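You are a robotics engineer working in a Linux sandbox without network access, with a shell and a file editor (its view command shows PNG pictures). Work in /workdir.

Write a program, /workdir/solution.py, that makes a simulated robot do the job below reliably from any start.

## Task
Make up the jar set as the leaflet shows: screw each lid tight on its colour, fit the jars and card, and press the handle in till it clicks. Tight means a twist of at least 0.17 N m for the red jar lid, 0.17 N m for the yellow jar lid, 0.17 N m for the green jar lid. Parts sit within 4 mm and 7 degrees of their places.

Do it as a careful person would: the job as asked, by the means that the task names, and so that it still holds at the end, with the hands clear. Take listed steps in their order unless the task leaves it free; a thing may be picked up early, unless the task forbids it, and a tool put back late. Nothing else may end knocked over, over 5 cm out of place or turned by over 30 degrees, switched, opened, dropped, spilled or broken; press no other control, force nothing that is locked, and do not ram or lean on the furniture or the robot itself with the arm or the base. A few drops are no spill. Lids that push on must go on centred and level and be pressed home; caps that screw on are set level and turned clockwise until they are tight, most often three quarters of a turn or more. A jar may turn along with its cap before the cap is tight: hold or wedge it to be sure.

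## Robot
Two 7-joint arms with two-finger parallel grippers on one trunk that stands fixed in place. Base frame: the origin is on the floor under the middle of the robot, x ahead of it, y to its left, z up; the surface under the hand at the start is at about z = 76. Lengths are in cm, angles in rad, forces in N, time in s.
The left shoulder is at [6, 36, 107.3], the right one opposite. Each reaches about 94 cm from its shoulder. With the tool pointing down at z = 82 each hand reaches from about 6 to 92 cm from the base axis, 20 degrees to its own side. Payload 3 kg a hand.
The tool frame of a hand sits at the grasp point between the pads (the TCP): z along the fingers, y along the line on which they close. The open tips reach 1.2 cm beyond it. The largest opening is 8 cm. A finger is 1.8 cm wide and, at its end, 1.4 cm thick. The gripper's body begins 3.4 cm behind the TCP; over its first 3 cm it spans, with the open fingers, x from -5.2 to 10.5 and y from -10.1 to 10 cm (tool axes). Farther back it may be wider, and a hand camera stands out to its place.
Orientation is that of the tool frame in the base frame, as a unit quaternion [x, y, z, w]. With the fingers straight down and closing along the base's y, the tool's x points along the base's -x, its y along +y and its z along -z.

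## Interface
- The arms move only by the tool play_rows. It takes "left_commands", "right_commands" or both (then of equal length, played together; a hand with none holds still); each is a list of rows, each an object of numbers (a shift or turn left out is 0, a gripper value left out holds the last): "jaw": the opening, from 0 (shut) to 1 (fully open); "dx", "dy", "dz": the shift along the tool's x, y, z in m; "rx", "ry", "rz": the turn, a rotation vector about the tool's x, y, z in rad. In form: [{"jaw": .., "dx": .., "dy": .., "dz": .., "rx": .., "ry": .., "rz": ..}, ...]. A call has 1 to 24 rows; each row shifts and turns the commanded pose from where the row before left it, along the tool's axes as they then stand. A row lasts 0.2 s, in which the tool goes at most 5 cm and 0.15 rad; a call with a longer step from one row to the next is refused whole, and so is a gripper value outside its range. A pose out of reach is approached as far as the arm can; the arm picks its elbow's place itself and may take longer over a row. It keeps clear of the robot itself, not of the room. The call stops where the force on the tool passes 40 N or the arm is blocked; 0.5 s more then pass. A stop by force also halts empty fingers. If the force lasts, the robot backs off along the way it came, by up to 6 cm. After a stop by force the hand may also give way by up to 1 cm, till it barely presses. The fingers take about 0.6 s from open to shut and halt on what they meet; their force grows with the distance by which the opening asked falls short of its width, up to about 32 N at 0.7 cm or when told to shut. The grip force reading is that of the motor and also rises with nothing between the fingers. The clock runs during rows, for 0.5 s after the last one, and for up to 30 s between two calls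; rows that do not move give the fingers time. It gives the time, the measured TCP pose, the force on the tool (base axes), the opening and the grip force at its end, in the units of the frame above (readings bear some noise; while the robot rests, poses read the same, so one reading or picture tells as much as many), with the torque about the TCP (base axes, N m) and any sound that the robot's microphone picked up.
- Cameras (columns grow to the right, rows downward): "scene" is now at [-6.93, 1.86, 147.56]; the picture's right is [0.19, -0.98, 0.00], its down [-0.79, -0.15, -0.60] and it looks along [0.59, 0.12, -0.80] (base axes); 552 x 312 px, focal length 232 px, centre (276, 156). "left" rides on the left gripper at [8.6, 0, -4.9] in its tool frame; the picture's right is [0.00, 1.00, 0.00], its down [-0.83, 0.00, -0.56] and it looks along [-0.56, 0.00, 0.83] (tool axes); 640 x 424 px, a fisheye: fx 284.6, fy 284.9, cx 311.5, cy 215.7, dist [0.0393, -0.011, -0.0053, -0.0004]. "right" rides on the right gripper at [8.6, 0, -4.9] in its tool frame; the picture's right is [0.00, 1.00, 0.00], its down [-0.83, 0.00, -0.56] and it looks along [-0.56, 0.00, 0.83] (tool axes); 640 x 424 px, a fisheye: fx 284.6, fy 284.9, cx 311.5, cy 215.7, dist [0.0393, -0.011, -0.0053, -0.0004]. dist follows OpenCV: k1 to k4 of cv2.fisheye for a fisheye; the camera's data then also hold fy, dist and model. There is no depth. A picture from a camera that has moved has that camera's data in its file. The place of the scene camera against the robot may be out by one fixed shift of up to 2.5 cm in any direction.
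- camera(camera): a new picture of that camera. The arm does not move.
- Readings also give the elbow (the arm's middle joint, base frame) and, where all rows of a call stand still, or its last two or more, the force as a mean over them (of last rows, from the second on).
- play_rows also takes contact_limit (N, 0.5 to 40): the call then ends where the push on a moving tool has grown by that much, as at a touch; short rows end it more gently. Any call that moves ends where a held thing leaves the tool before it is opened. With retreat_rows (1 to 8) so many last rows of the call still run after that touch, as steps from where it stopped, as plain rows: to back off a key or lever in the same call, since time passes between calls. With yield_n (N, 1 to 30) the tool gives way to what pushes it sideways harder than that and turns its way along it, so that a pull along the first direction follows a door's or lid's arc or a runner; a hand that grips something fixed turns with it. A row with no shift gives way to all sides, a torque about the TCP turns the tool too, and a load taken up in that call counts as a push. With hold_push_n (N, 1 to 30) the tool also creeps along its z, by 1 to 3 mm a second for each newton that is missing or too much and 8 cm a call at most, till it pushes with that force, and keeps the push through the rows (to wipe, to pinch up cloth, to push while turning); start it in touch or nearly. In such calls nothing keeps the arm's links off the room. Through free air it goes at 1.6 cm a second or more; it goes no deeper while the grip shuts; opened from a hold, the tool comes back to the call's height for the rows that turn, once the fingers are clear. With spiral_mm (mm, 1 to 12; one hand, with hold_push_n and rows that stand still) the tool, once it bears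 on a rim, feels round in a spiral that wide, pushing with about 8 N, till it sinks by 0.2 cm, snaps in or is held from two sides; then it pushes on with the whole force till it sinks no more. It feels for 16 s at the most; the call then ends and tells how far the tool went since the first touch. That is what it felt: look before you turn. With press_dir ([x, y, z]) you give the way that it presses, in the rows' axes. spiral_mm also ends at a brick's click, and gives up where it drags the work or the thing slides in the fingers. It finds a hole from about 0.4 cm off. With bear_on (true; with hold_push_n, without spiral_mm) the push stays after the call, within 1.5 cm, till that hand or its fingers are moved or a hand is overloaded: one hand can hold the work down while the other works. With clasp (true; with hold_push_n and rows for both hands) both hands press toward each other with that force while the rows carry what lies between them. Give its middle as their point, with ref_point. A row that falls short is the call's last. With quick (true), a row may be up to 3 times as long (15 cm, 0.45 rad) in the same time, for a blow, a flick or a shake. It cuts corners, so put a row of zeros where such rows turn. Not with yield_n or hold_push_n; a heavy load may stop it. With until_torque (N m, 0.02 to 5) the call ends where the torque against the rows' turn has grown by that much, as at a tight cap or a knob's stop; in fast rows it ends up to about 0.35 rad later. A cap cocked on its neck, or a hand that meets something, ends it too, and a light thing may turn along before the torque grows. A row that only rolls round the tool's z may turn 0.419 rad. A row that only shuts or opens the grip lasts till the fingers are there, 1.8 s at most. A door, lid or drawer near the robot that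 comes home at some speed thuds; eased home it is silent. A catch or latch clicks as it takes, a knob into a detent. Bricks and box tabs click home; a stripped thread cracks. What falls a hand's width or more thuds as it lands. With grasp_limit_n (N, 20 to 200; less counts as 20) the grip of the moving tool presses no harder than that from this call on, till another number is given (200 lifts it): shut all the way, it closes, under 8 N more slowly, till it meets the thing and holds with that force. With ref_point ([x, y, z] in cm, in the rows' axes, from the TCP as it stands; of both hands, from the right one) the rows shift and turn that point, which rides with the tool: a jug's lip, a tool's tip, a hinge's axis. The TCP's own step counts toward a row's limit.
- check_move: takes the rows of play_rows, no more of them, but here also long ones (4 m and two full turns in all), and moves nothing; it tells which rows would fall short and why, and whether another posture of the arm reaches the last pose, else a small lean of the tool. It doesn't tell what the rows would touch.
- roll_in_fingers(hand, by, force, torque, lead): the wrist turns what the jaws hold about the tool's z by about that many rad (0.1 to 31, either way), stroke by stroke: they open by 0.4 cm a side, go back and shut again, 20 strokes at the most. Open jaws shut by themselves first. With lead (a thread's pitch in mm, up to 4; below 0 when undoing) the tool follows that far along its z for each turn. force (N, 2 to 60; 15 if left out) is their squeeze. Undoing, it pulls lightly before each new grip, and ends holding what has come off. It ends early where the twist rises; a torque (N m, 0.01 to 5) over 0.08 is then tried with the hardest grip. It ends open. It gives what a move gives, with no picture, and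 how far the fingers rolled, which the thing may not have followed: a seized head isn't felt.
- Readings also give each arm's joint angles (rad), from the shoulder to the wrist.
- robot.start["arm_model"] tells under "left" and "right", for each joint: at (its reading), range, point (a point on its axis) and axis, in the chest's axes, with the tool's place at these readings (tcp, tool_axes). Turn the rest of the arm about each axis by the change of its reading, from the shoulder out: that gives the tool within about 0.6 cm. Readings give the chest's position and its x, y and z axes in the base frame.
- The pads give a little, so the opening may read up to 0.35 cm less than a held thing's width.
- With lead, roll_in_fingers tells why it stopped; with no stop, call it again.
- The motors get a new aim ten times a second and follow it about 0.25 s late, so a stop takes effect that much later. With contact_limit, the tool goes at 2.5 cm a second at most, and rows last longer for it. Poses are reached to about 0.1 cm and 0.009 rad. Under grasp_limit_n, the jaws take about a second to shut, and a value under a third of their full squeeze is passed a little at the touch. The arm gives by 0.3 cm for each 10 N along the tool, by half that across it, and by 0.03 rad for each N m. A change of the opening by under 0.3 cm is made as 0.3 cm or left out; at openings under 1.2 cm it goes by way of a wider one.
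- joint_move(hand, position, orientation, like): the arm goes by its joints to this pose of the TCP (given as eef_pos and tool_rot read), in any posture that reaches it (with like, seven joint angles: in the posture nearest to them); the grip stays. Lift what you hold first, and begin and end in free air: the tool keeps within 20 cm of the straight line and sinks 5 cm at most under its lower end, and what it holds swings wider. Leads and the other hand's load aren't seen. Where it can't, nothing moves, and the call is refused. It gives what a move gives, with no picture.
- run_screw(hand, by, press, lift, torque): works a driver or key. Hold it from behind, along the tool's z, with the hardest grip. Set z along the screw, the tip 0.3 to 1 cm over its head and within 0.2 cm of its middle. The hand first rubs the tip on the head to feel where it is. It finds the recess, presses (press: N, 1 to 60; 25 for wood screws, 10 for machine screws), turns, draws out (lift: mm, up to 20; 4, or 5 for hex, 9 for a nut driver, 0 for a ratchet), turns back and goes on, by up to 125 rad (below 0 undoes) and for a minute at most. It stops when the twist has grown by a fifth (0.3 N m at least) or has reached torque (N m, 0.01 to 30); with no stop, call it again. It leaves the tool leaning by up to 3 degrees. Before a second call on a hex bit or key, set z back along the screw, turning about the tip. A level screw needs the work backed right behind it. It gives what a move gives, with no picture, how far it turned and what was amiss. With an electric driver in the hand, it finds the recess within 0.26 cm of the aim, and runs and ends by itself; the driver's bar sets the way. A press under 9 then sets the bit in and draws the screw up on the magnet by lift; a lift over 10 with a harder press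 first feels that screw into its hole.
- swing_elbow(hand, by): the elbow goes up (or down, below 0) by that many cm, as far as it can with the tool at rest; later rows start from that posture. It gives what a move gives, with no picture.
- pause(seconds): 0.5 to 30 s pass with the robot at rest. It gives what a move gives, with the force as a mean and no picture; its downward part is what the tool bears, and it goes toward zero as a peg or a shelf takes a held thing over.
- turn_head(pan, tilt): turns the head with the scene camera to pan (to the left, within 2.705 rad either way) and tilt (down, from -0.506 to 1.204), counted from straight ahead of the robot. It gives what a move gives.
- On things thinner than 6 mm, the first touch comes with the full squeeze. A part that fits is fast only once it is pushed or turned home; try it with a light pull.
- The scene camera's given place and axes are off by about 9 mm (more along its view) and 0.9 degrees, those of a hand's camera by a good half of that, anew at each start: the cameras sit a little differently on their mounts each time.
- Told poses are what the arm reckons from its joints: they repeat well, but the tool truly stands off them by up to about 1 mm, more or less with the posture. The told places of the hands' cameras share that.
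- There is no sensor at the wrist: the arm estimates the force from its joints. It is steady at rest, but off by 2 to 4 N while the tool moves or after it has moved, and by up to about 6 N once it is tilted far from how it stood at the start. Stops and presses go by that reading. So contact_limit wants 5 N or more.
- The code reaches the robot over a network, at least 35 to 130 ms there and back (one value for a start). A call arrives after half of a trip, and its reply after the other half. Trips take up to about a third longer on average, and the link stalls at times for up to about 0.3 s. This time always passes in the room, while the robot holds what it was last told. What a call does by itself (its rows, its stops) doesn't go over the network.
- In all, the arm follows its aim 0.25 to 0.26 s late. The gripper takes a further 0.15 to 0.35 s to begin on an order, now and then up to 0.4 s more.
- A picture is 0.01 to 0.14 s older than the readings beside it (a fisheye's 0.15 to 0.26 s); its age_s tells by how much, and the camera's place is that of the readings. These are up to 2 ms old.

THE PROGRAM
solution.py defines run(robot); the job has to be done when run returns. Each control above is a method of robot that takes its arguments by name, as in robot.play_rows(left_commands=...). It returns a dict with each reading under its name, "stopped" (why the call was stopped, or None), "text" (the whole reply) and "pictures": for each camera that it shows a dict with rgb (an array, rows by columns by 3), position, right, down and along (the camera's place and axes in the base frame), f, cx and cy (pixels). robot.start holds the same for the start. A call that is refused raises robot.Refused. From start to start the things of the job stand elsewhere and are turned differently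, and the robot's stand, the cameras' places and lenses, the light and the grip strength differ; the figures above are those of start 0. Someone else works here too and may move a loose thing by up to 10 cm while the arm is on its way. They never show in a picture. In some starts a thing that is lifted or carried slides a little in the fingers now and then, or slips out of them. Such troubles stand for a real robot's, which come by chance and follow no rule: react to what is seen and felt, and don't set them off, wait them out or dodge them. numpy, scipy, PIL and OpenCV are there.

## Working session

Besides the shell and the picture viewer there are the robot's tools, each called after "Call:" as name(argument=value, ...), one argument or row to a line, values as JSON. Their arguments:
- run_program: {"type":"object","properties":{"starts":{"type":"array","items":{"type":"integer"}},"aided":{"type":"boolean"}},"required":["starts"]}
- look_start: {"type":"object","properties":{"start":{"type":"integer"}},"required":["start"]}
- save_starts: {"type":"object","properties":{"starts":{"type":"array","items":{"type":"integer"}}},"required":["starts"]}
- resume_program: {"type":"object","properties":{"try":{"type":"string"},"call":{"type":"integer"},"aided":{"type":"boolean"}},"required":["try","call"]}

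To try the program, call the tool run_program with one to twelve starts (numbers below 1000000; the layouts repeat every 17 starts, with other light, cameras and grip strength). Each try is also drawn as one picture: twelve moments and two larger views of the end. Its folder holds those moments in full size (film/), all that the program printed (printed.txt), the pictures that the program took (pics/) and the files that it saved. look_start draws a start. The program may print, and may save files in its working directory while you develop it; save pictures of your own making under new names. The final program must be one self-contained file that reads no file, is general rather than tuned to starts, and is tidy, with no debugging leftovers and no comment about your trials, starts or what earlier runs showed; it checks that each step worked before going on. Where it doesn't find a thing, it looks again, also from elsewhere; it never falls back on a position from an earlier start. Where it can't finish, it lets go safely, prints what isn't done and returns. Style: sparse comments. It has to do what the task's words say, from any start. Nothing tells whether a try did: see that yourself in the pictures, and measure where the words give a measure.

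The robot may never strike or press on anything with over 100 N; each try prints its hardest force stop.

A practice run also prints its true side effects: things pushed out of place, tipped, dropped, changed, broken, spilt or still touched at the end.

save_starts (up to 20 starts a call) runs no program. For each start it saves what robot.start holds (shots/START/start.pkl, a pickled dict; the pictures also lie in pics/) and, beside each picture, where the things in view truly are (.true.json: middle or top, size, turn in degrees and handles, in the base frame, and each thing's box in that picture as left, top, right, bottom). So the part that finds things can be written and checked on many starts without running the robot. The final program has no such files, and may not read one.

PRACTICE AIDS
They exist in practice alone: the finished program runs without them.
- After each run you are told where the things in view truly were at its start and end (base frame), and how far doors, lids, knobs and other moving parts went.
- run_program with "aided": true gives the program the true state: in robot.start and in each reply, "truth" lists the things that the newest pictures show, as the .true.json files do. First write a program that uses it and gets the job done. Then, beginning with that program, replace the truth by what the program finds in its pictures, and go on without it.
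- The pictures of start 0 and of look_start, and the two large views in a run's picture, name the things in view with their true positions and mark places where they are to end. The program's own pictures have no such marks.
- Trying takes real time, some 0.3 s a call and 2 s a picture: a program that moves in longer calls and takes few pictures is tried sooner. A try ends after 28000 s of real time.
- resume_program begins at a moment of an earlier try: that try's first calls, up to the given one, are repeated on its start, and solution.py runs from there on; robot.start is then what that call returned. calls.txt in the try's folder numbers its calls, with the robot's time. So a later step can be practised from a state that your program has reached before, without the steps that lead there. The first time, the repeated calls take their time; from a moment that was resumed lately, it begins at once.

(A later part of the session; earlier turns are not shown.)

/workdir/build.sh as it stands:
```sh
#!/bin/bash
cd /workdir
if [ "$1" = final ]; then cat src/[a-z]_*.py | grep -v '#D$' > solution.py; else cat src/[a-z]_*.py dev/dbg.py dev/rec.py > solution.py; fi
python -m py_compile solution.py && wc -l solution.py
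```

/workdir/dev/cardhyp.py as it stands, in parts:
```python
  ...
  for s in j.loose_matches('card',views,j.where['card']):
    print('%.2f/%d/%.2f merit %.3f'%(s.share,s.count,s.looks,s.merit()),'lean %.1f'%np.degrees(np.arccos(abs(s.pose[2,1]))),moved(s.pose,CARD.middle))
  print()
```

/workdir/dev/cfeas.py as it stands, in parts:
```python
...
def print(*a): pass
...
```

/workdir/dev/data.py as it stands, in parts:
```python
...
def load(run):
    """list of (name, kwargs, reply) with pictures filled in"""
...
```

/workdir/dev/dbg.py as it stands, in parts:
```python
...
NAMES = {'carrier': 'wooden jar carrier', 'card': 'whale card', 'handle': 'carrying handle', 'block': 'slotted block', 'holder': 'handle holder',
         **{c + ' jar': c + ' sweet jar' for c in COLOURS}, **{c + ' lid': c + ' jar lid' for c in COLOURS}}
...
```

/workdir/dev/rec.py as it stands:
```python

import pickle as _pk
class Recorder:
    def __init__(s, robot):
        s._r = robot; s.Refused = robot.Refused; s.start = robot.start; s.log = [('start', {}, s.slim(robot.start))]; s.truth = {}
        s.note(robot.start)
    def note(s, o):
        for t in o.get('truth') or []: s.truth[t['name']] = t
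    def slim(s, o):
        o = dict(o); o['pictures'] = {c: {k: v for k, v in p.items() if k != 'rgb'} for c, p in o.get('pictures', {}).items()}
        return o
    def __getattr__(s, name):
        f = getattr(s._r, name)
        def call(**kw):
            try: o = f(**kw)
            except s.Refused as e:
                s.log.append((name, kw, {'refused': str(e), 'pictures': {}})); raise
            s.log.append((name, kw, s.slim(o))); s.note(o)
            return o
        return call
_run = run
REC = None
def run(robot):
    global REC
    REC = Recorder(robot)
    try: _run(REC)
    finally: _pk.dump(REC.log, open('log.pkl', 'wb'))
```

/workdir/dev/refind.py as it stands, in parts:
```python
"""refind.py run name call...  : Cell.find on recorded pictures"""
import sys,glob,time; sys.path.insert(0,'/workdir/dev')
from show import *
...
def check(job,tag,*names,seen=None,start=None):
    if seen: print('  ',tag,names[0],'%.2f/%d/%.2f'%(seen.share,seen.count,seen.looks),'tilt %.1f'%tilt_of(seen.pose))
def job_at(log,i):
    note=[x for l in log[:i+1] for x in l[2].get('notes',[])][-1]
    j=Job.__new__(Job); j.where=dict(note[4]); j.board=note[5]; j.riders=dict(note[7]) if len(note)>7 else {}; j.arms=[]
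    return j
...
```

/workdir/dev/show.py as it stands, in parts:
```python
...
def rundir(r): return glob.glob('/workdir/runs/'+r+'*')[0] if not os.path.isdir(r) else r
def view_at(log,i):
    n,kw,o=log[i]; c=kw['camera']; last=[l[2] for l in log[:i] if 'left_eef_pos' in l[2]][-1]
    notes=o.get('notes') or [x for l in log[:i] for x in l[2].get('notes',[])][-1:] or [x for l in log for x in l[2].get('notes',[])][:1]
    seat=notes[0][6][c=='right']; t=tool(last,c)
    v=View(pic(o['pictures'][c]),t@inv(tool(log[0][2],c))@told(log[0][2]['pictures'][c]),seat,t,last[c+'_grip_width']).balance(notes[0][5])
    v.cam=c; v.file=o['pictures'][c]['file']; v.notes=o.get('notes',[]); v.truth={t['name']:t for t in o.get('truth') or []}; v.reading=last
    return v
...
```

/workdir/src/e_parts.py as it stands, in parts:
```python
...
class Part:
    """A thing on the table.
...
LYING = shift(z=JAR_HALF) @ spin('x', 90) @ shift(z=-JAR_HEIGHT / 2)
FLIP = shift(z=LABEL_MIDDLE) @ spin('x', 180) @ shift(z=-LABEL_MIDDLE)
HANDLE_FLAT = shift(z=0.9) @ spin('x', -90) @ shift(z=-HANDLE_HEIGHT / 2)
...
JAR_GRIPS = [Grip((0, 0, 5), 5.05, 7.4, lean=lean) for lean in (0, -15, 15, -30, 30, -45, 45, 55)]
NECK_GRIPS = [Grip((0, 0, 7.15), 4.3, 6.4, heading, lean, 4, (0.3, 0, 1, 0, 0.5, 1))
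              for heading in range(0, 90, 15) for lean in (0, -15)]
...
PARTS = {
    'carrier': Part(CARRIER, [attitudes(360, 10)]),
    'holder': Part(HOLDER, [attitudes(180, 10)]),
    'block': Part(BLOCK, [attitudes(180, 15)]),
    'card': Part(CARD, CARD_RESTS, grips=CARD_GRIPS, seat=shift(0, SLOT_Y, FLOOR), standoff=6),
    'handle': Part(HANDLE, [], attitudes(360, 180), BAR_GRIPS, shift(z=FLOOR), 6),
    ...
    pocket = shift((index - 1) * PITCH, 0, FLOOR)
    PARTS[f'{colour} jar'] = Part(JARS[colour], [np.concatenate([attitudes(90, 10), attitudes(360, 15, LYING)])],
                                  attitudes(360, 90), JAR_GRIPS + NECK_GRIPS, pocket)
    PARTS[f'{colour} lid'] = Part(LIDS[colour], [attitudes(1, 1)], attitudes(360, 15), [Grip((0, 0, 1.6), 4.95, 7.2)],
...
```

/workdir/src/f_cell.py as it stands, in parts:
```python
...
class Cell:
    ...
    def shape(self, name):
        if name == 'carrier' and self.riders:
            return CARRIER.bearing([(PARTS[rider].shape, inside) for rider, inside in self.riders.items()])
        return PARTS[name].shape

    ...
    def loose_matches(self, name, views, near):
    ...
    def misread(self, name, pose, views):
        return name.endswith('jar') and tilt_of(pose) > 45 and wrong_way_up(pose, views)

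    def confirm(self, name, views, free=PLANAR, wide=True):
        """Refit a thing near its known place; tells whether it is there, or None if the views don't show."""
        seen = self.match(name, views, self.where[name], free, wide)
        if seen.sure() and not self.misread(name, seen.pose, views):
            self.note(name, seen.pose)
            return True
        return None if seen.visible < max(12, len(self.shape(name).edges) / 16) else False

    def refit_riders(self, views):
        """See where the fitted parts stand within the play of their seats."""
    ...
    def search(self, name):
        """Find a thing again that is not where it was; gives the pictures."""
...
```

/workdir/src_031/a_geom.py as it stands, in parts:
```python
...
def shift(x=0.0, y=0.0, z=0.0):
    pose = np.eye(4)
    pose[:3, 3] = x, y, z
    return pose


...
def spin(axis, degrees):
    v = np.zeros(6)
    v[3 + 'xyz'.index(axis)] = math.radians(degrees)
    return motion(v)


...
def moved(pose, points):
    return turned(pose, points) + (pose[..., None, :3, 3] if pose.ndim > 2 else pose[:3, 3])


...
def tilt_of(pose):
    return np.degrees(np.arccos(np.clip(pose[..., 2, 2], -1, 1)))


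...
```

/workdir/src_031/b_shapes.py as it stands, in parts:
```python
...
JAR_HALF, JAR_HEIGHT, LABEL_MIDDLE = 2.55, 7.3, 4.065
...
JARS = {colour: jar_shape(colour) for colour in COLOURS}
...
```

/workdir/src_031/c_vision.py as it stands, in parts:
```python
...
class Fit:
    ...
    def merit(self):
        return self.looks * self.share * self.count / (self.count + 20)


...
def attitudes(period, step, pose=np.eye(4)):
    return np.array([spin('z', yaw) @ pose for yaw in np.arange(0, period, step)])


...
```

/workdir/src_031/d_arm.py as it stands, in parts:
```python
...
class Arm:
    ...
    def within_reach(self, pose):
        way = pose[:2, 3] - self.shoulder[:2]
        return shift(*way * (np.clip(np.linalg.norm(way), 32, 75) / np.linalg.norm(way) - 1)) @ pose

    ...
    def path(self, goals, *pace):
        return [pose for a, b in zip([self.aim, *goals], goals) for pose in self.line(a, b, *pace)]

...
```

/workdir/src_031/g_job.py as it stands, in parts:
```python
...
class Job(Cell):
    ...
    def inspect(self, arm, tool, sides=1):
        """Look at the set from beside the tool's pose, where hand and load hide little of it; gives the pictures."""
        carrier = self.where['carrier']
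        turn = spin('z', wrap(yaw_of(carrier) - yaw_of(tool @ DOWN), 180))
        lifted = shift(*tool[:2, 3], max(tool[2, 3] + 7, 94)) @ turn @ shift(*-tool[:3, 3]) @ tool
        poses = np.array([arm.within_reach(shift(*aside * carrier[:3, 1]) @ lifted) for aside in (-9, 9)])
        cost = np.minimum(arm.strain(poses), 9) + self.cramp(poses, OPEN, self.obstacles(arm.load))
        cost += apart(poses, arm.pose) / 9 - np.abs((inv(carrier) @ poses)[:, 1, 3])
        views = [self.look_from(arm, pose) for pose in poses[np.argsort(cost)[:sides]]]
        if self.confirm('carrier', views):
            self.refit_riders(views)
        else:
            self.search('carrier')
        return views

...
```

View /workdir/tmp/a.png

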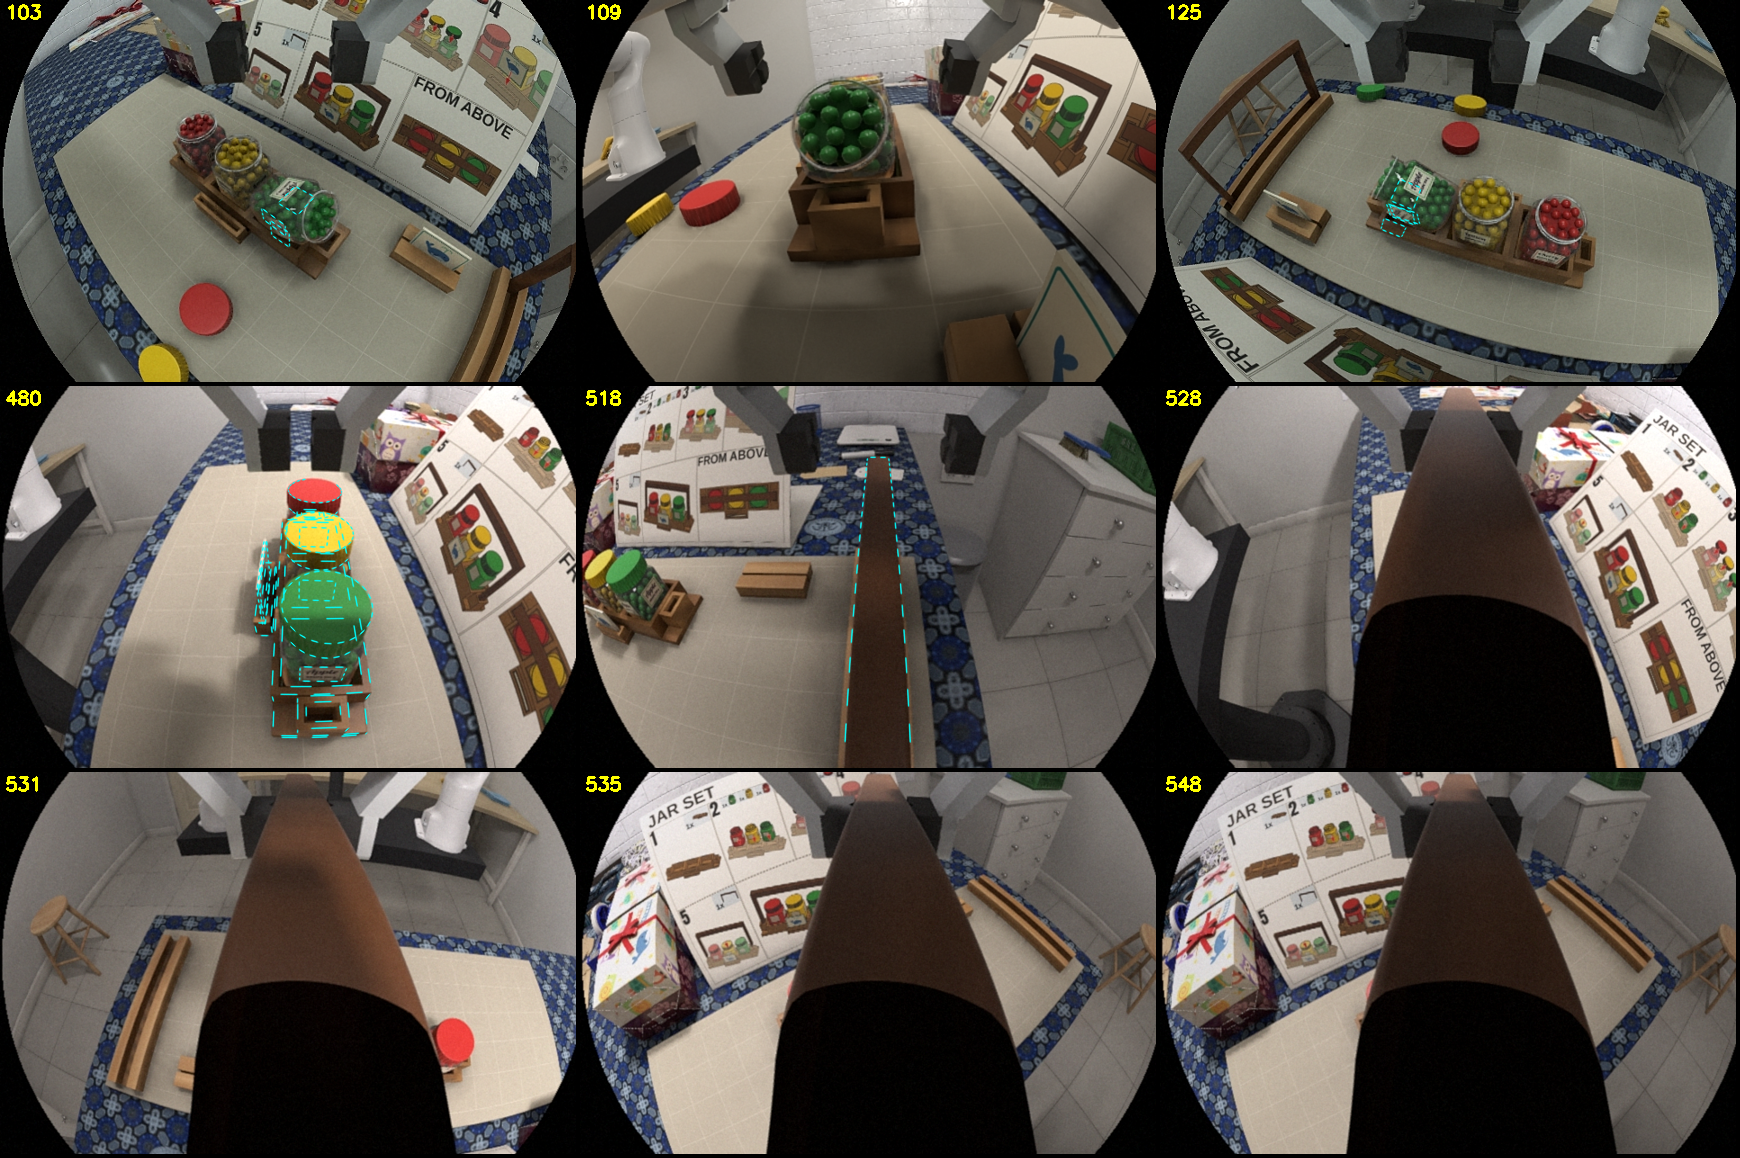

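```bash
cd /workdir && python - <<'E'
s=open('src/e_parts.py').read()
s=s.replace("""FLIP = shift(z=LABEL_MIDDLE)""","""JAR_RESTS = [np.concatenate([attitudes(90, 10), attitudes(360, 15, LYING)])]
JAR_RESTS += [np.concatenate([attitudes(360, 15, shift(z=z) @ spin('x', lean) @ shift(z=-JAR_HEIGHT / 2)) for lean in leans])
              for z, leans in ((3.7, (20, 70, 110)), (4.8, (20, 40, 60)), (5.8, (15, 75, 95)))]
FLIP = shift(z=LABEL_MIDDLE)""")
s=s.replace("""Part(JARS[colour], [np.concatenate([attitudes(90, 10), attitudes(360, 15, LYING)])],
                                  attitudes(360, 90), JAR_GRIPS + NECK_GRIPS, pocket)""","""Part(JARS[colour], JAR_RESTS, attitudes(360, 90), JAR_GRIPS + NECK_GRIPS, pocket)""")
open('src/e_parts.py','w').write(s)
s=open('src/g_job.py').read()
s=s.replace("""        if self.confirm('carrier', views):
            self.refit_riders(views)
        else:
            self.search('carrier')
""","""        there = self.confirm('carrier', views)
        if there:
            self.refit_riders(views)
        elif there is False or arm.load != 'handle':
            self.search('carrier')
""")
s=s.replace("""        poses = np.array([arm.within_reach(shift(*aside * carrier[:3, 1]) @ lifted) for aside in (-9, 9)])
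""","""        aside = (13 if arm.load == 'handle' else 9) * carrier[:3, 1]
        poses = np.array([arm.within_reach(shift(*side * aside) @ lifted) for side in (-1, 1)])
""")
open('src/g_job.py','w').write(s)
E
cat > dev/hyp.py <<'E'
import sys; sys.path.insert(0,'/workdir/dev')
from refind import *
log=load(rundir(sys.argv[1])); name=sys.argv[2].replace('_',' ')
for last in map(int,sys.argv[3:]):
  calls=[i for i in range(last+1) if log[i][0]=='camera'][-3:]
  views=[view_at(log,i) for i in calls]; j=job_at(log,calls[0])
  T={}
  for v in views: T.update(v.truth)
  t=T.get(NAMES[name]); print(calls,t and (t['centre'],t['tilt']))
  t0=time.time()
  for s in j.loose_matches(name,views,j.where[name]):
    print('%.2f/%d/%.2f merit %.3f'%(s.share,s.count,s.looks,s.merit()),'tilt %.1f'%tilt_of(s.pose),moved(s.pose,PARTS[name].shape.middle), 'misread',j.misread(name,s.pose,views))
  print('%.1fs'%(time.time()-t0))
E
python dev/hyp.py 032_start206 green_jar 103 125; python dev/calls.py 032_start206 82 90 | cut -c1-220
```

```text
[96, 99, 103] ([69.6, 2.3, 81.6], 61)
0.61/28/0.54 merit 0.193 tilt 97.7 [69.82  1.85 79.95] misread True
0.97/58/0.91 merit 0.656 tilt 60.1 [69.65  2.47 81.64] misread False
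0.95/57/0.91 merit 0.642 tilt 60.0 [69.65  2.46 81.64] misread False
0.97/58/0.78 merit 0.560 tilt 119.7 [69.65  1.75 82.05] misread True
1.2s
[118, 121, 125] ([69.6, 2.3, 81.6], 61)
0.51/22/0.58 merit 0.155 tilt 77.9 [70.16  2.34 80.46] misread True
1.00/48/0.98 merit 0.691 tilt 61.2 [69.6   2.5  81.56] misread False
1.00/48/0.98 merit 0.690 tilt 61.1 [69.6   2.5  81.57] misread False
1.00/48/0.82 merit 0.581 tilt 118.7 [69.6   1.78 81.96] misread True
0.9s
82 left 1 {} t 145.9 [76.5, 33.89, 84.19] F [-1.8, 2.4, 4.8] w 4.35 
83 left 18 {} t 150.2 [60.76, 2.94, 95.23] F [-0.5, 1.9, -1.1] w 4.35 
84 pause {'seconds': 0.5}
85 camera {'camera': 'left'}
86 left 6 {} t 153.2 [69.78, 2.89, 88.24] F [-0.8, 1.3, 0.4] w 4.29 
87 pause {'seconds': 0.5}
88 camera {'camera': 'left'}
89 left 2 {} t 155.3 [69.74, 2.91, 89.42] F [-0.7, 2.5, -0.7] w 3.33 stopped in row 2 (left hand): the held thing left the tool; the commanded pose is now the 
90 pause {'seconds': 0.5}
```

```bash
cd /workdir && ./build.sh && wc -l src/*.py && python -m py_compile solution.py && echo ok
```

```text
1819 solution.py
   87 src/a_geom.py
  234 src/b_shapes.py
  416 src/c_vision.py
  147 src/d_arm.py
   70 src/e_parts.py
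  417 src/f_cell.py
  394 src/g_job.py
 1765 total
ok
```

```bash
cd /workdir && cat src/g_job.py | sed -n 1,520p
```

```text
# ---------------------------------------------------------------- the job

LID_PUSH, TWIST_NOISE, FIRM_EXCESS = 12, 0.18, 0.9
CARD_HOPS = ((0, 0), (0.27, 0), (-0.27, 0), (0, 0.15), (0, -0.15))
OVERHANG, RUB_LAG = 2.8, np.array([0.18, 0.18, 0.05])
TRIES = 12


class Job(Cell):
    """The steps of the leaflet."""

    # ------------------------------------------------------------ the carrier

    def courses(self, name, carrier):
        """The poses that a part goes through at the carrier, for each way round that it may go in."""
        part = PARTS[name]
        if name == 'card':
            steps = [shift(z=0.7) @ spin('x', 10) @ shift(z=z) for z in (1.5, -0.7, 8)]
            return carrier @ part.seat @ np.array([steps])
        if name.endswith('lid'):
            steps = [shift(z=2.2) @ spin('z', 45), *(spin('z', angle) for angle in (45, 22, 0, -22, -45))]
            return carrier @ part.seat @ attitudes(360, 180)[:, None] @ np.array(steps)
        return carrier @ part.seat @ part.turns[:, None] @ np.array([shift(z=3.2), np.eye(4)])

    def spared(self, name):
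        """Lids and card go in closer to the set than its rough outline allows."""
        return ['carrier'] if name == 'card' or name.endswith('lid') else []

    def suits(self, name, carrier, most):
        """Whether the carrier would stand firm there, with the part in reach of its seat."""
        if tilt_of(carrier) > 3 or not self.on_board(carrier, grid((-PITCH, PITCH), (0,), (0,)), 2):
            return False
        before = self.where['carrier']
        self.note('carrier', carrier)
        ways = self.ways(name, self.courses(name, carrier), self.spared(name))
        self.note('carrier', before)
        return bool(ways) and ways[0][0] < most

    def slides(self):
        """The free ways along which the carrier can be slid to a place on the board, shortest first."""
        now, others = self.where['carrier'], self.obstacles('carrier')
        level = flat(*now[:2, 3], BOARD_TOP, yaw_of(now))
        steps = grid(np.arange(-18, 19, 3), np.arange(-36, 37, 4), np.radians(np.arange(-150, 151, 25)))
        for step in steps[np.argsort(np.linalg.norm(steps * (1, 1, 12), axis=1))]:
            slide = slid(level, np.zeros(3), *step)
            if self.on_board(slide[-1], grid((-10, 10), (-5, 5), (0,))):
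                room = CARRIER.bulk.gap(slide, others)
                if room[-1] > 2 and room.min() > min(room[0], 1) - 0.01:
                    yield slide[::3]

    def bring_carrier(self, name):
        """Slide the carrier to the nearest place that suits the part, if it doesn't stand at one."""
        for most in (4.5, 9):
            if self.suits(name, self.where['carrier'], most):
                return
            for slide in self.slides():
                if self.suits(name, slide[-1], most - 1.5) and self.drag(slide):
                    return
        raise Trouble(f'no place for the carrier suits the {name}')

    def drag(self, slide):
        """Move the carrier through the poses, by a wall of its own or by a jar in it."""
        now = self.where['carrier']
        jars = [inside for name, inside in self.riders.items()
                if name.endswith('jar') and not (name == 'yellow jar' and 'card' in self.riders)]
        grips = [Grip(moved(jar, (0, 0, 5)), 5.05, 7.0, heading, cost=abs(jar[0, 3]) / 6)
                 for jar in jars for heading in (0, 180)] or WALL_GRIPS
        paths = np.array([np.array([now, *slide]) @ grip.pose for grip in grips])
        cost, arm, number = self.easiest(paths, grips[0].opening, self.obstacles('carrier'), [g.cost for g in grips])
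        if cost > 7:
            return False
        print('   drag %.1f' % grips[number].pose[0, 3], arm.name, slide[-1][:2, 3] - now[:2, 3], round(yaw_of(slide[-1]) - yaw_of(now)))  #D
        self.grasp(arm, 'carrier', grips[number])
        self.move(arm, *(shift(z=0 if jars else 0.6) @ slide @ inv(arm.held)), step=1, turn=0.06)
        if not jars:
            self.lower(arm, slide[-1])
        self.release(arm, 1.6, 7)
        self.note('carrier', slide[-1])
        self.inspect(arm, arm.pose)
        return True

    def inspect(self, arm, tool, sides=1):
        """Look at the set from beside the tool's pose, where hand and load hide little of it; gives the pictures."""
        carrier = self.where['carrier']
        turn = spin('z', wrap(yaw_of(carrier) - yaw_of(tool @ DOWN), 180))
        lifted = shift(*tool[:2, 3], max(tool[2, 3] + 7, 94)) @ turn @ shift(*-tool[:3, 3]) @ tool
        aside = (13 if arm.load == 'handle' else 9) * carrier[:3, 1]
        poses = np.array([arm.within_reach(shift(*side * aside) @ lifted) for side in (-1, 1)])
        cost = np.minimum(arm.strain(poses), 9) + self.cramp(poses, OPEN, self.obstacles(arm.load))
        cost += apart(poses, arm.pose) / 9 - np.abs((inv(carrier) @ poses)[:, 1, 3])
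        views = [self.look_from(arm, pose) for pose in poses[np.argsort(cost)[:sides]]]
        there = self.confirm('carrier', views)
        if there:
            self.refit_riders(views)
        elif there is False or arm.load != 'handle':
            self.search('carrier')
        return views

    # ------------------------------------------------------------ fallen parts

    def stand_up(self, name):
        """Set a fallen thing upright on a free place; a handle that lies awkwardly is first laid flat there."""
        places, grips = self.free_places(name), POST_GRIPS if name == 'handle' else None
        awkward = grips and not any(way[0] < 9 for way in self.ways(name, places[:, None], grips=grips)[:1])
        if awkward:
            places = self.free_places(name, HANDLE_FLAT)
        arm, number = self.take(name, places[:, None], grips=grips)
        self.set_down(arm, places[number])
        if awkward:
            raise Trouble('it is still lying', name)

    def raise_card(self):
        """A card is only taken by its faces: slide its foot over the board's front edge and tip it up there."""
        for _ in range(10):
            card = inv(self.board) @ self.where['card']
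            level = abs(card[2, 1]) > 0.99 and card[2, 3] < 0.5
            print('   card at %.2f %.1f' % (card[0, 3] + BOARD_HALF[0], np.degrees(math.atan2(card[1, 2], card[0, 2]))), level)  #D
            overhang = -BOARD_HALF[0] - card[0, 3]
            if 2.2 < overhang < 4 and abs(card[1, 2]) < 0.2 and card[0, 2] > 0.8 and not level:
                return self.lever_card(self.board @ shift(-BOARD_HALF[0], card[1, 3] + card[1, 2] * overhang), overhang)
            self.slide_card(level)
            views = self.search('card')
            self.board = fit(BOARD, self.board, views, reach=0.15, turn=0.2).pose
        raise Trouble('it does not slide to the edge')

    def slide_card(self, level):
        """Slide the card towards the edge, foot first, or else away from whatever is next to it."""
        card, others = self.where['card'], self.obstacles('card')
        middle, turn = moved(card, CARD.middle), -math.atan2(*(inv(self.board) @ card)[1::-1, 2])
        line = CARD_HEIGHT / 2 - OVERHANG - BOARD_HALF[0] + 4 * (abs(turn) > 1.6)
        brinks = moved(self.board, grid([line], np.arange(-27, 33, 1.5), [0]))
        brinks = np.insert(brinks, 0, brinks[0] + self.board[:3, 1] * ((middle - brinks[0]) @ self.board[:3, 1]), 0)
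        brinks = brinks[hand(OPEN).gap([flat(*brink, 90) @ shift(z=1) @ DOWN for brink in brinks], others) > 1]
        steps = [np.append(way[:2], np.clip(turn, -1.6, 1.6)) for way in sorted(brinks - middle, key=np.linalg.norm)]
        slides = [slid(card, CARD.middle, *step + np.clip(step, -RUB_LAG, RUB_LAG)) for step in steps if level]
        pulls = [slid(card, CARD.middle, *step[:2], 0) for step in ring(4.5, 0, 12)[1:]]
        slides += sorted((pull for pull in pulls if self.on_board(pull[-1], CARD.middle[None], 1)),
                         key=lambda pull: 0.2 * pull[-1, 0, 3] - min(CARD.bulk.gap(pull[-1], others)[0], 3))
        downhill = card[:3, 1] * np.sign(card[2, 1]) * (1, 1, 0)
        tips, opening = shift(*middle + downhill + (0, 0, 1.3)) @ attitudes(360, 30) @ DOWN, 2.6 * level
        for slide in slides:
            room = CARD.bulk.gap(slide, others)
            if room.min() > min(room[0], 0.5) - 0.1:
                paths = slide @ inv(card) @ tips[:, None]
                cost, arm, number = self.easiest(shift(z=1) @ paths, opening, others)
                if cost < 7:
                    print('   slide', arm.name, '%.1f' % cost, slide[-1][:2, 3] - card[:2, 3], 'turn %.0f' % np.degrees(turn))  #D
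                    self.rub(arm, paths[number, ::3], opening)
                    self.where['card'] = slide[-1]
                    return
        raise Trouble('there is no room to slide it')

    def lever_card(self, edge, overhang):
        """Push the foot of the card in along the cloth, until the card stands against the side of the board."""
        corners = [shift(x - 0.9, 0, z + 0.4) for x, z in ((-overhang - 0.7, 0), (-1.0, 0.04), (-0.2, 0.1))]
        paths = edge @ np.array(corners) @ attitudes(360, 180)[:, None] @ DOWN
        cost, arm, number = self.easiest(shift(z=1) @ paths, 0, self.obstacles('card'))
        if cost > 9:
            raise Trouble('there is no room to lever it up')
        path = self.touch_down(arm, paths[number], 0)
        self.move(arm, *path, step=0.2)
        print('   lever', (inv(edge) @ arm.pose)[:3, 3], (inv(edge) @ path[-1])[:3, 3], arm.link.reading[arm.name + '_contact_force'])  #D
        self.move(arm, shift(*-0.6 * edge[:3, 0]) @ arm.aim, step=0.06)
        self.move(arm, shift(z=6) @ arm.aim, step=1)
        arm.rest()
        self.where['card'] = edge @ flat(-0.15, 0, -0.9, -90) @ spin('x', -3)

    def nudge_card(self):
        """Push a card off the end wall of its slot."""
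        seat = self.seat('card')
        high = np.sign(self.where['card'][2, 0] * (self.where['card'][:3, 0] @ seat[:3, 0]))
        top = moved(inv(seat) @ self.where['card'], grid((-3, 3), (0,), (CARD_HEIGHT,)))[:, 2].max()
        paths = np.array([[seat @ shift(x * high, -0.2, top) @ spin('x', 10) @ shift(z=1.2) @ turn @ DOWN for x in (1.3, 0.6)]
                          for turn in attitudes(360, 180)])
        _, arm, number = self.easiest(paths, 0, self.obstacles('carrier', 'card'))
        self.rub(arm, paths[number], 0)
        self.verify(arm, 'card', seat)

    # ------------------------------------------------------------ the steps

    def pick(self, name):
        """Get a part into a hand that can fit it; gives the arm and the number of the part's course."""
        for arm in self.arms:
            if arm.load == name:
                tools = self.courses(name, self.where['carrier']) @ inv(arm.held)
                others = self.obstacles(name, *self.spared(name))
                cost = (arm.strain(tools) + self.cramp(tools, arm.grip.width + 0.8, others)).max(1)
                if cost.min() < 12 and arm.grip not in POST_GRIPS:
                    return arm, cost.argmin()
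                self.stow(arm)
        if tilt_of(self.where[name]) > 35 and not name.endswith('lid'):
            self.raise_card() if name == 'card' else self.stand_up(name)
        self.bring_carrier(name)
        if name == 'handle':
            # Once held, the handle hides the sockets.
            courses = self.courses(name, self.where['carrier'])
            for _, arm, grip, _, number in self.ways(name, courses)[:1]:
                self.inspect(arm, shift(z=-3) @ courses[number, 1] @ grip.pose, 2)
        arm, number = self.take(name, self.courses(name, self.where['carrier']), self.spared(name))
        if name == 'handle':
            self.bring_inboard(arm)
        return arm, number

    def bring_inboard(self, arm):
        """The holder stands by the table's edge: carry the handle in over the board before lifting it high."""
        inward = -self.board[:3, 1] * np.sign((inv(self.board) @ arm.aim)[1, 3])
        way = np.array([shift(*inward * far) @ shift(z=3) @ arm.aim for far in range(0, 15)])
        body = hand(arm.width) + HANDLE.bulk.at(arm.held)
        free = (body.gap(way, self.obstacles('handle', 'holder')) > 1) & (arm.strain(way) < 6)
        self.move(arm, way[0], way[np.cumprod(free[1:]).sum()], step=1.5)

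    def fetch(self, name):
        """Bring a part above its seat; gives the arm and the part's course."""
        arm, number = self.pick(name)
        course = self.courses(name, np.eye(4))[number]
        for attempt in range(3):
            before = self.where['carrier']
            views = self.inspect(arm, before @ course[0] @ inv(arm.held))
            carrier = self.where['carrier']
            self.check_load(arm, views[0])
            self.travel(arm, carrier @ course[0] @ inv(arm.held))
            views.append(arm.look(self.board))
            self.check_load(arm, views[-1])
            if self.confirm('carrier', views[-1:], wide=False) is not False or attempt and apart(before, carrier) < 0.3:
                self.note('carrier', carrier)
                self.confirm('carrier', views, wide=False)
                return arm, self.where['carrier'] @ course
        raise Trouble('the carrier is not where it was seen')

    def verify(self, arm, name, pose):
        """Make sure that a part which was let go at this pose sits in its seat."""
        self.where[name] = pose
        views = self.inspect(arm, shift(z=-5) @ arm.pose)
        if name == 'card':
            fits = self.seat_matches(name, views)
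            found = self.accept(name, views, fits[:1], fits[1:])
        else:
            found = self.confirm(name, views, STANDING)
        if not found:
            self.search(name)
        if not self.in_seat(name):
            raise Trouble('it does not sit in its place')

    def fit_jar(self, name):
        if self.in_seat(name):
            return
        arm, course = self.fetch(name)
        if not self.feel_in(arm, course[1], 3.2, 0.5, HOPS[:5]):
            raise Trouble('it does not go into its pocket')
        self.release(arm, 1.6, 5)
        self.verify(arm, name, course[1])

    def screw_lid(self, name):
        jar = name.replace('lid', 'jar')
        if self.in_seat(name, 0.8):
            arm, number = self.take(name, self.courses(name, self.where['carrier']), self.spared(name))
            heading = yaw_of(self.courses(name, self.where['carrier'])[number, 0])
        else:
            arm, course = self.fetch(name)
            heading = yaw_of(course[0])
            if not self.feel_in(arm, flat(*moved(self.where[jar], (0, 0, LID_ON)), heading), 1.2, 0.35):
                raise Trouble('it does not sit down on the neck')
        arm.load, neck, axis = None, self.where[jar][2, 3], (arm.pose @ arm.held)[:2, 3]
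        for total in range(0, 1080, 90):
            self.where[name] = flat(*axis, neck + max(LID_ON - THREAD * total / 360, LID_TIGHT), heading)
            if total or abs(wrap(yaw_of(arm.pose @ arm.held) - heading)) > 10:
                arm.jaws(6)
                arm.rest()
                self.move(arm, self.where[name] @ arm.grip.pose)
                self.shut(arm, name, arm.grip.width)
            if self.stroke(arm, name, shift(*axis)):
                self.release(arm, 1.1, 6)
                return self.verify(arm, name, flat(*axis, neck + LID_TIGHT))
        raise Trouble('it does not get tight', name)

    def stroke(self, arm, name, axis):
        """Turn a gripped lid by up to a quarter; tells whether it is tight.

        A push holds the carrier still, so that the twist can rise well clear of the reading's noise.
        What it exceeds the usual reading by, beyond that noise, is summed over the last steps.
        """
        start, angle, press, rise, excess = arm.aim, 0, 0.4, 0.0, 0.0

        def tool(angle, press):
            return axis @ flat(0, 0, -press - THREAD * angle / 360, -angle) @ inv(axis) @ start
        self.move(arm, tool(0, press), step=0.2)
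        while excess < FIRM_EXCESS and angle < (105 if excess else 88):
            angle += 2.5 if excess else 7 if rise > 0.1 else 11
            press = np.clip(press + (LID_PUSH - arm.push) / 50, 0.15, 0.9)
            if self.move(arm, tool(angle, press), turn=0.09):
                raise Trouble('the hand met something', name)
            rise = arm.torque - np.median(arm.twists[-45:])
            excess = max(excess + rise - TWIST_NOISE, 0)
            arm.twists.append(arm.torque)
            screwlog(self, arm, name, angle)  #D
        if excess < FIRM_EXCESS:
            self.move(arm, tool(angle, 0), step=0.25)
            return False
        # Without the push, the jar turns back with its lid to the middle of its play.
        self.move(arm, tool(angle - 1, 0), tool(angle - 4.5, 0), step=0.25, turn=0.02)
        return True

    def fit_card(self, name):
        if self.in_seat(name):
            return
        if self.in_seat(name, 1.2, 0.8, 20):
            return self.nudge_card()
        arm, course = self.fetch(name)
        if not self.feel_in(arm, course[1], 2.2, 0.78, CARD_HOPS):
            # The camera has the card edge-on, so the block has to set it straight again.
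            self.stow(arm)
            raise Trouble('it does not go into its slot')
        self.release(arm, 0.6, 7)
        self.verify(arm, name, self.seat(name))

    def fit_handle(self, name):
        if self.in_seat(name, 1.0):
            arm, _ = self.take(name, self.where[name][None, None])
        else:
            self.link.heard = ''
            arm, course = self.fetch(name)
            if not self.feel_in(arm, course[1], 3.2, 0.9):
                raise Trouble('it does not go into its sockets')
        seat = shift(z=self.seat(name)[2, 3] - self.where[name][2, 3]) @ self.where[name]
        for force in (15, 25, 36):
            if 'snap' not in self.link.heard:
                short = self.lower(arm, seat, 2.0, force)
                print('   pressed', force, '%.2f' % short, self.link.heard)  #D
        self.release(arm, 2, 4)
        if 'snap' not in self.link.heard:
            top = seat @ shift(z=HANDLE_HEIGHT + 1.2) @ flat(0, 0, 0, yaw_of(inv(seat) @ arm.aim @ DOWN)) @ DOWN
            self.move(arm, shift(z=1.5) @ top, opening=0)
            self.move(arm, shift(z=-2.2) @ top, step=0.3, contact_limit=40)
            self.release(arm, 2, 3)
        self.verify(arm, name, seat)
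        if 'snap' not in self.link.heard:
            raise Trouble('it has not clicked')

    def persist(self, step, name):
        """Try a step until it works, unless its part stays out of sight."""
        unseen = 0
        for attempt in range(TRIES):
            try:
                for needed in ('carrier', name):
                    if needed not in self.where:
                        self.search(needed)
                step(name)
                self.riders[name] = inv(self.where['carrier']) @ self.where[name]
                return True
            except Trouble as trouble:
                print(f'{name}: {trouble}')
                self.recover(name, attempt, trouble.lost)
            unseen += 'carrier' not in self.where or name not in self.where
            if unseen > 3:
                break
        return False

    def recover(self, name, attempt, lost):
        try:
            for arm in self.arms:
                if arm.load == 'carrier':
                    arm.load, lost = None, 'carrier'
                if not arm.load and arm.pose[2, 3] < 93:
                    arm.rest()
                    self.release(arm, max(1, 3 - arm.width), 5)
                if arm.wound:
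                    self.park(arm)
                if arm.load and attempt % 3 == 2:
                    self.stow(arm)
            if lost:
                self.search(lost)
        except Trouble as trouble:
            print(f'{name}: {trouble}')

    def work(self):
        steps = [(self.fit_jar, f'{colour} jar') for colour in COLOURS]
        steps += [(self.screw_lid, f'{colour} lid') for colour in COLOURS]
        for step, name in steps + [(self.fit_card, 'card'), (self.fit_handle, 'handle')]:
            if not self.persist(step, name):
                print(f'Not done: the {name} and what follows it.')
                break
        for arm in self.arms:
            try:
                if arm.load:
                    self.stow(arm)
                self.park(arm)
            except Trouble as trouble:
                print(f'The {arm.name} hand is not clear: {trouble}')


def run(robot):
    Job(robot).work()
```

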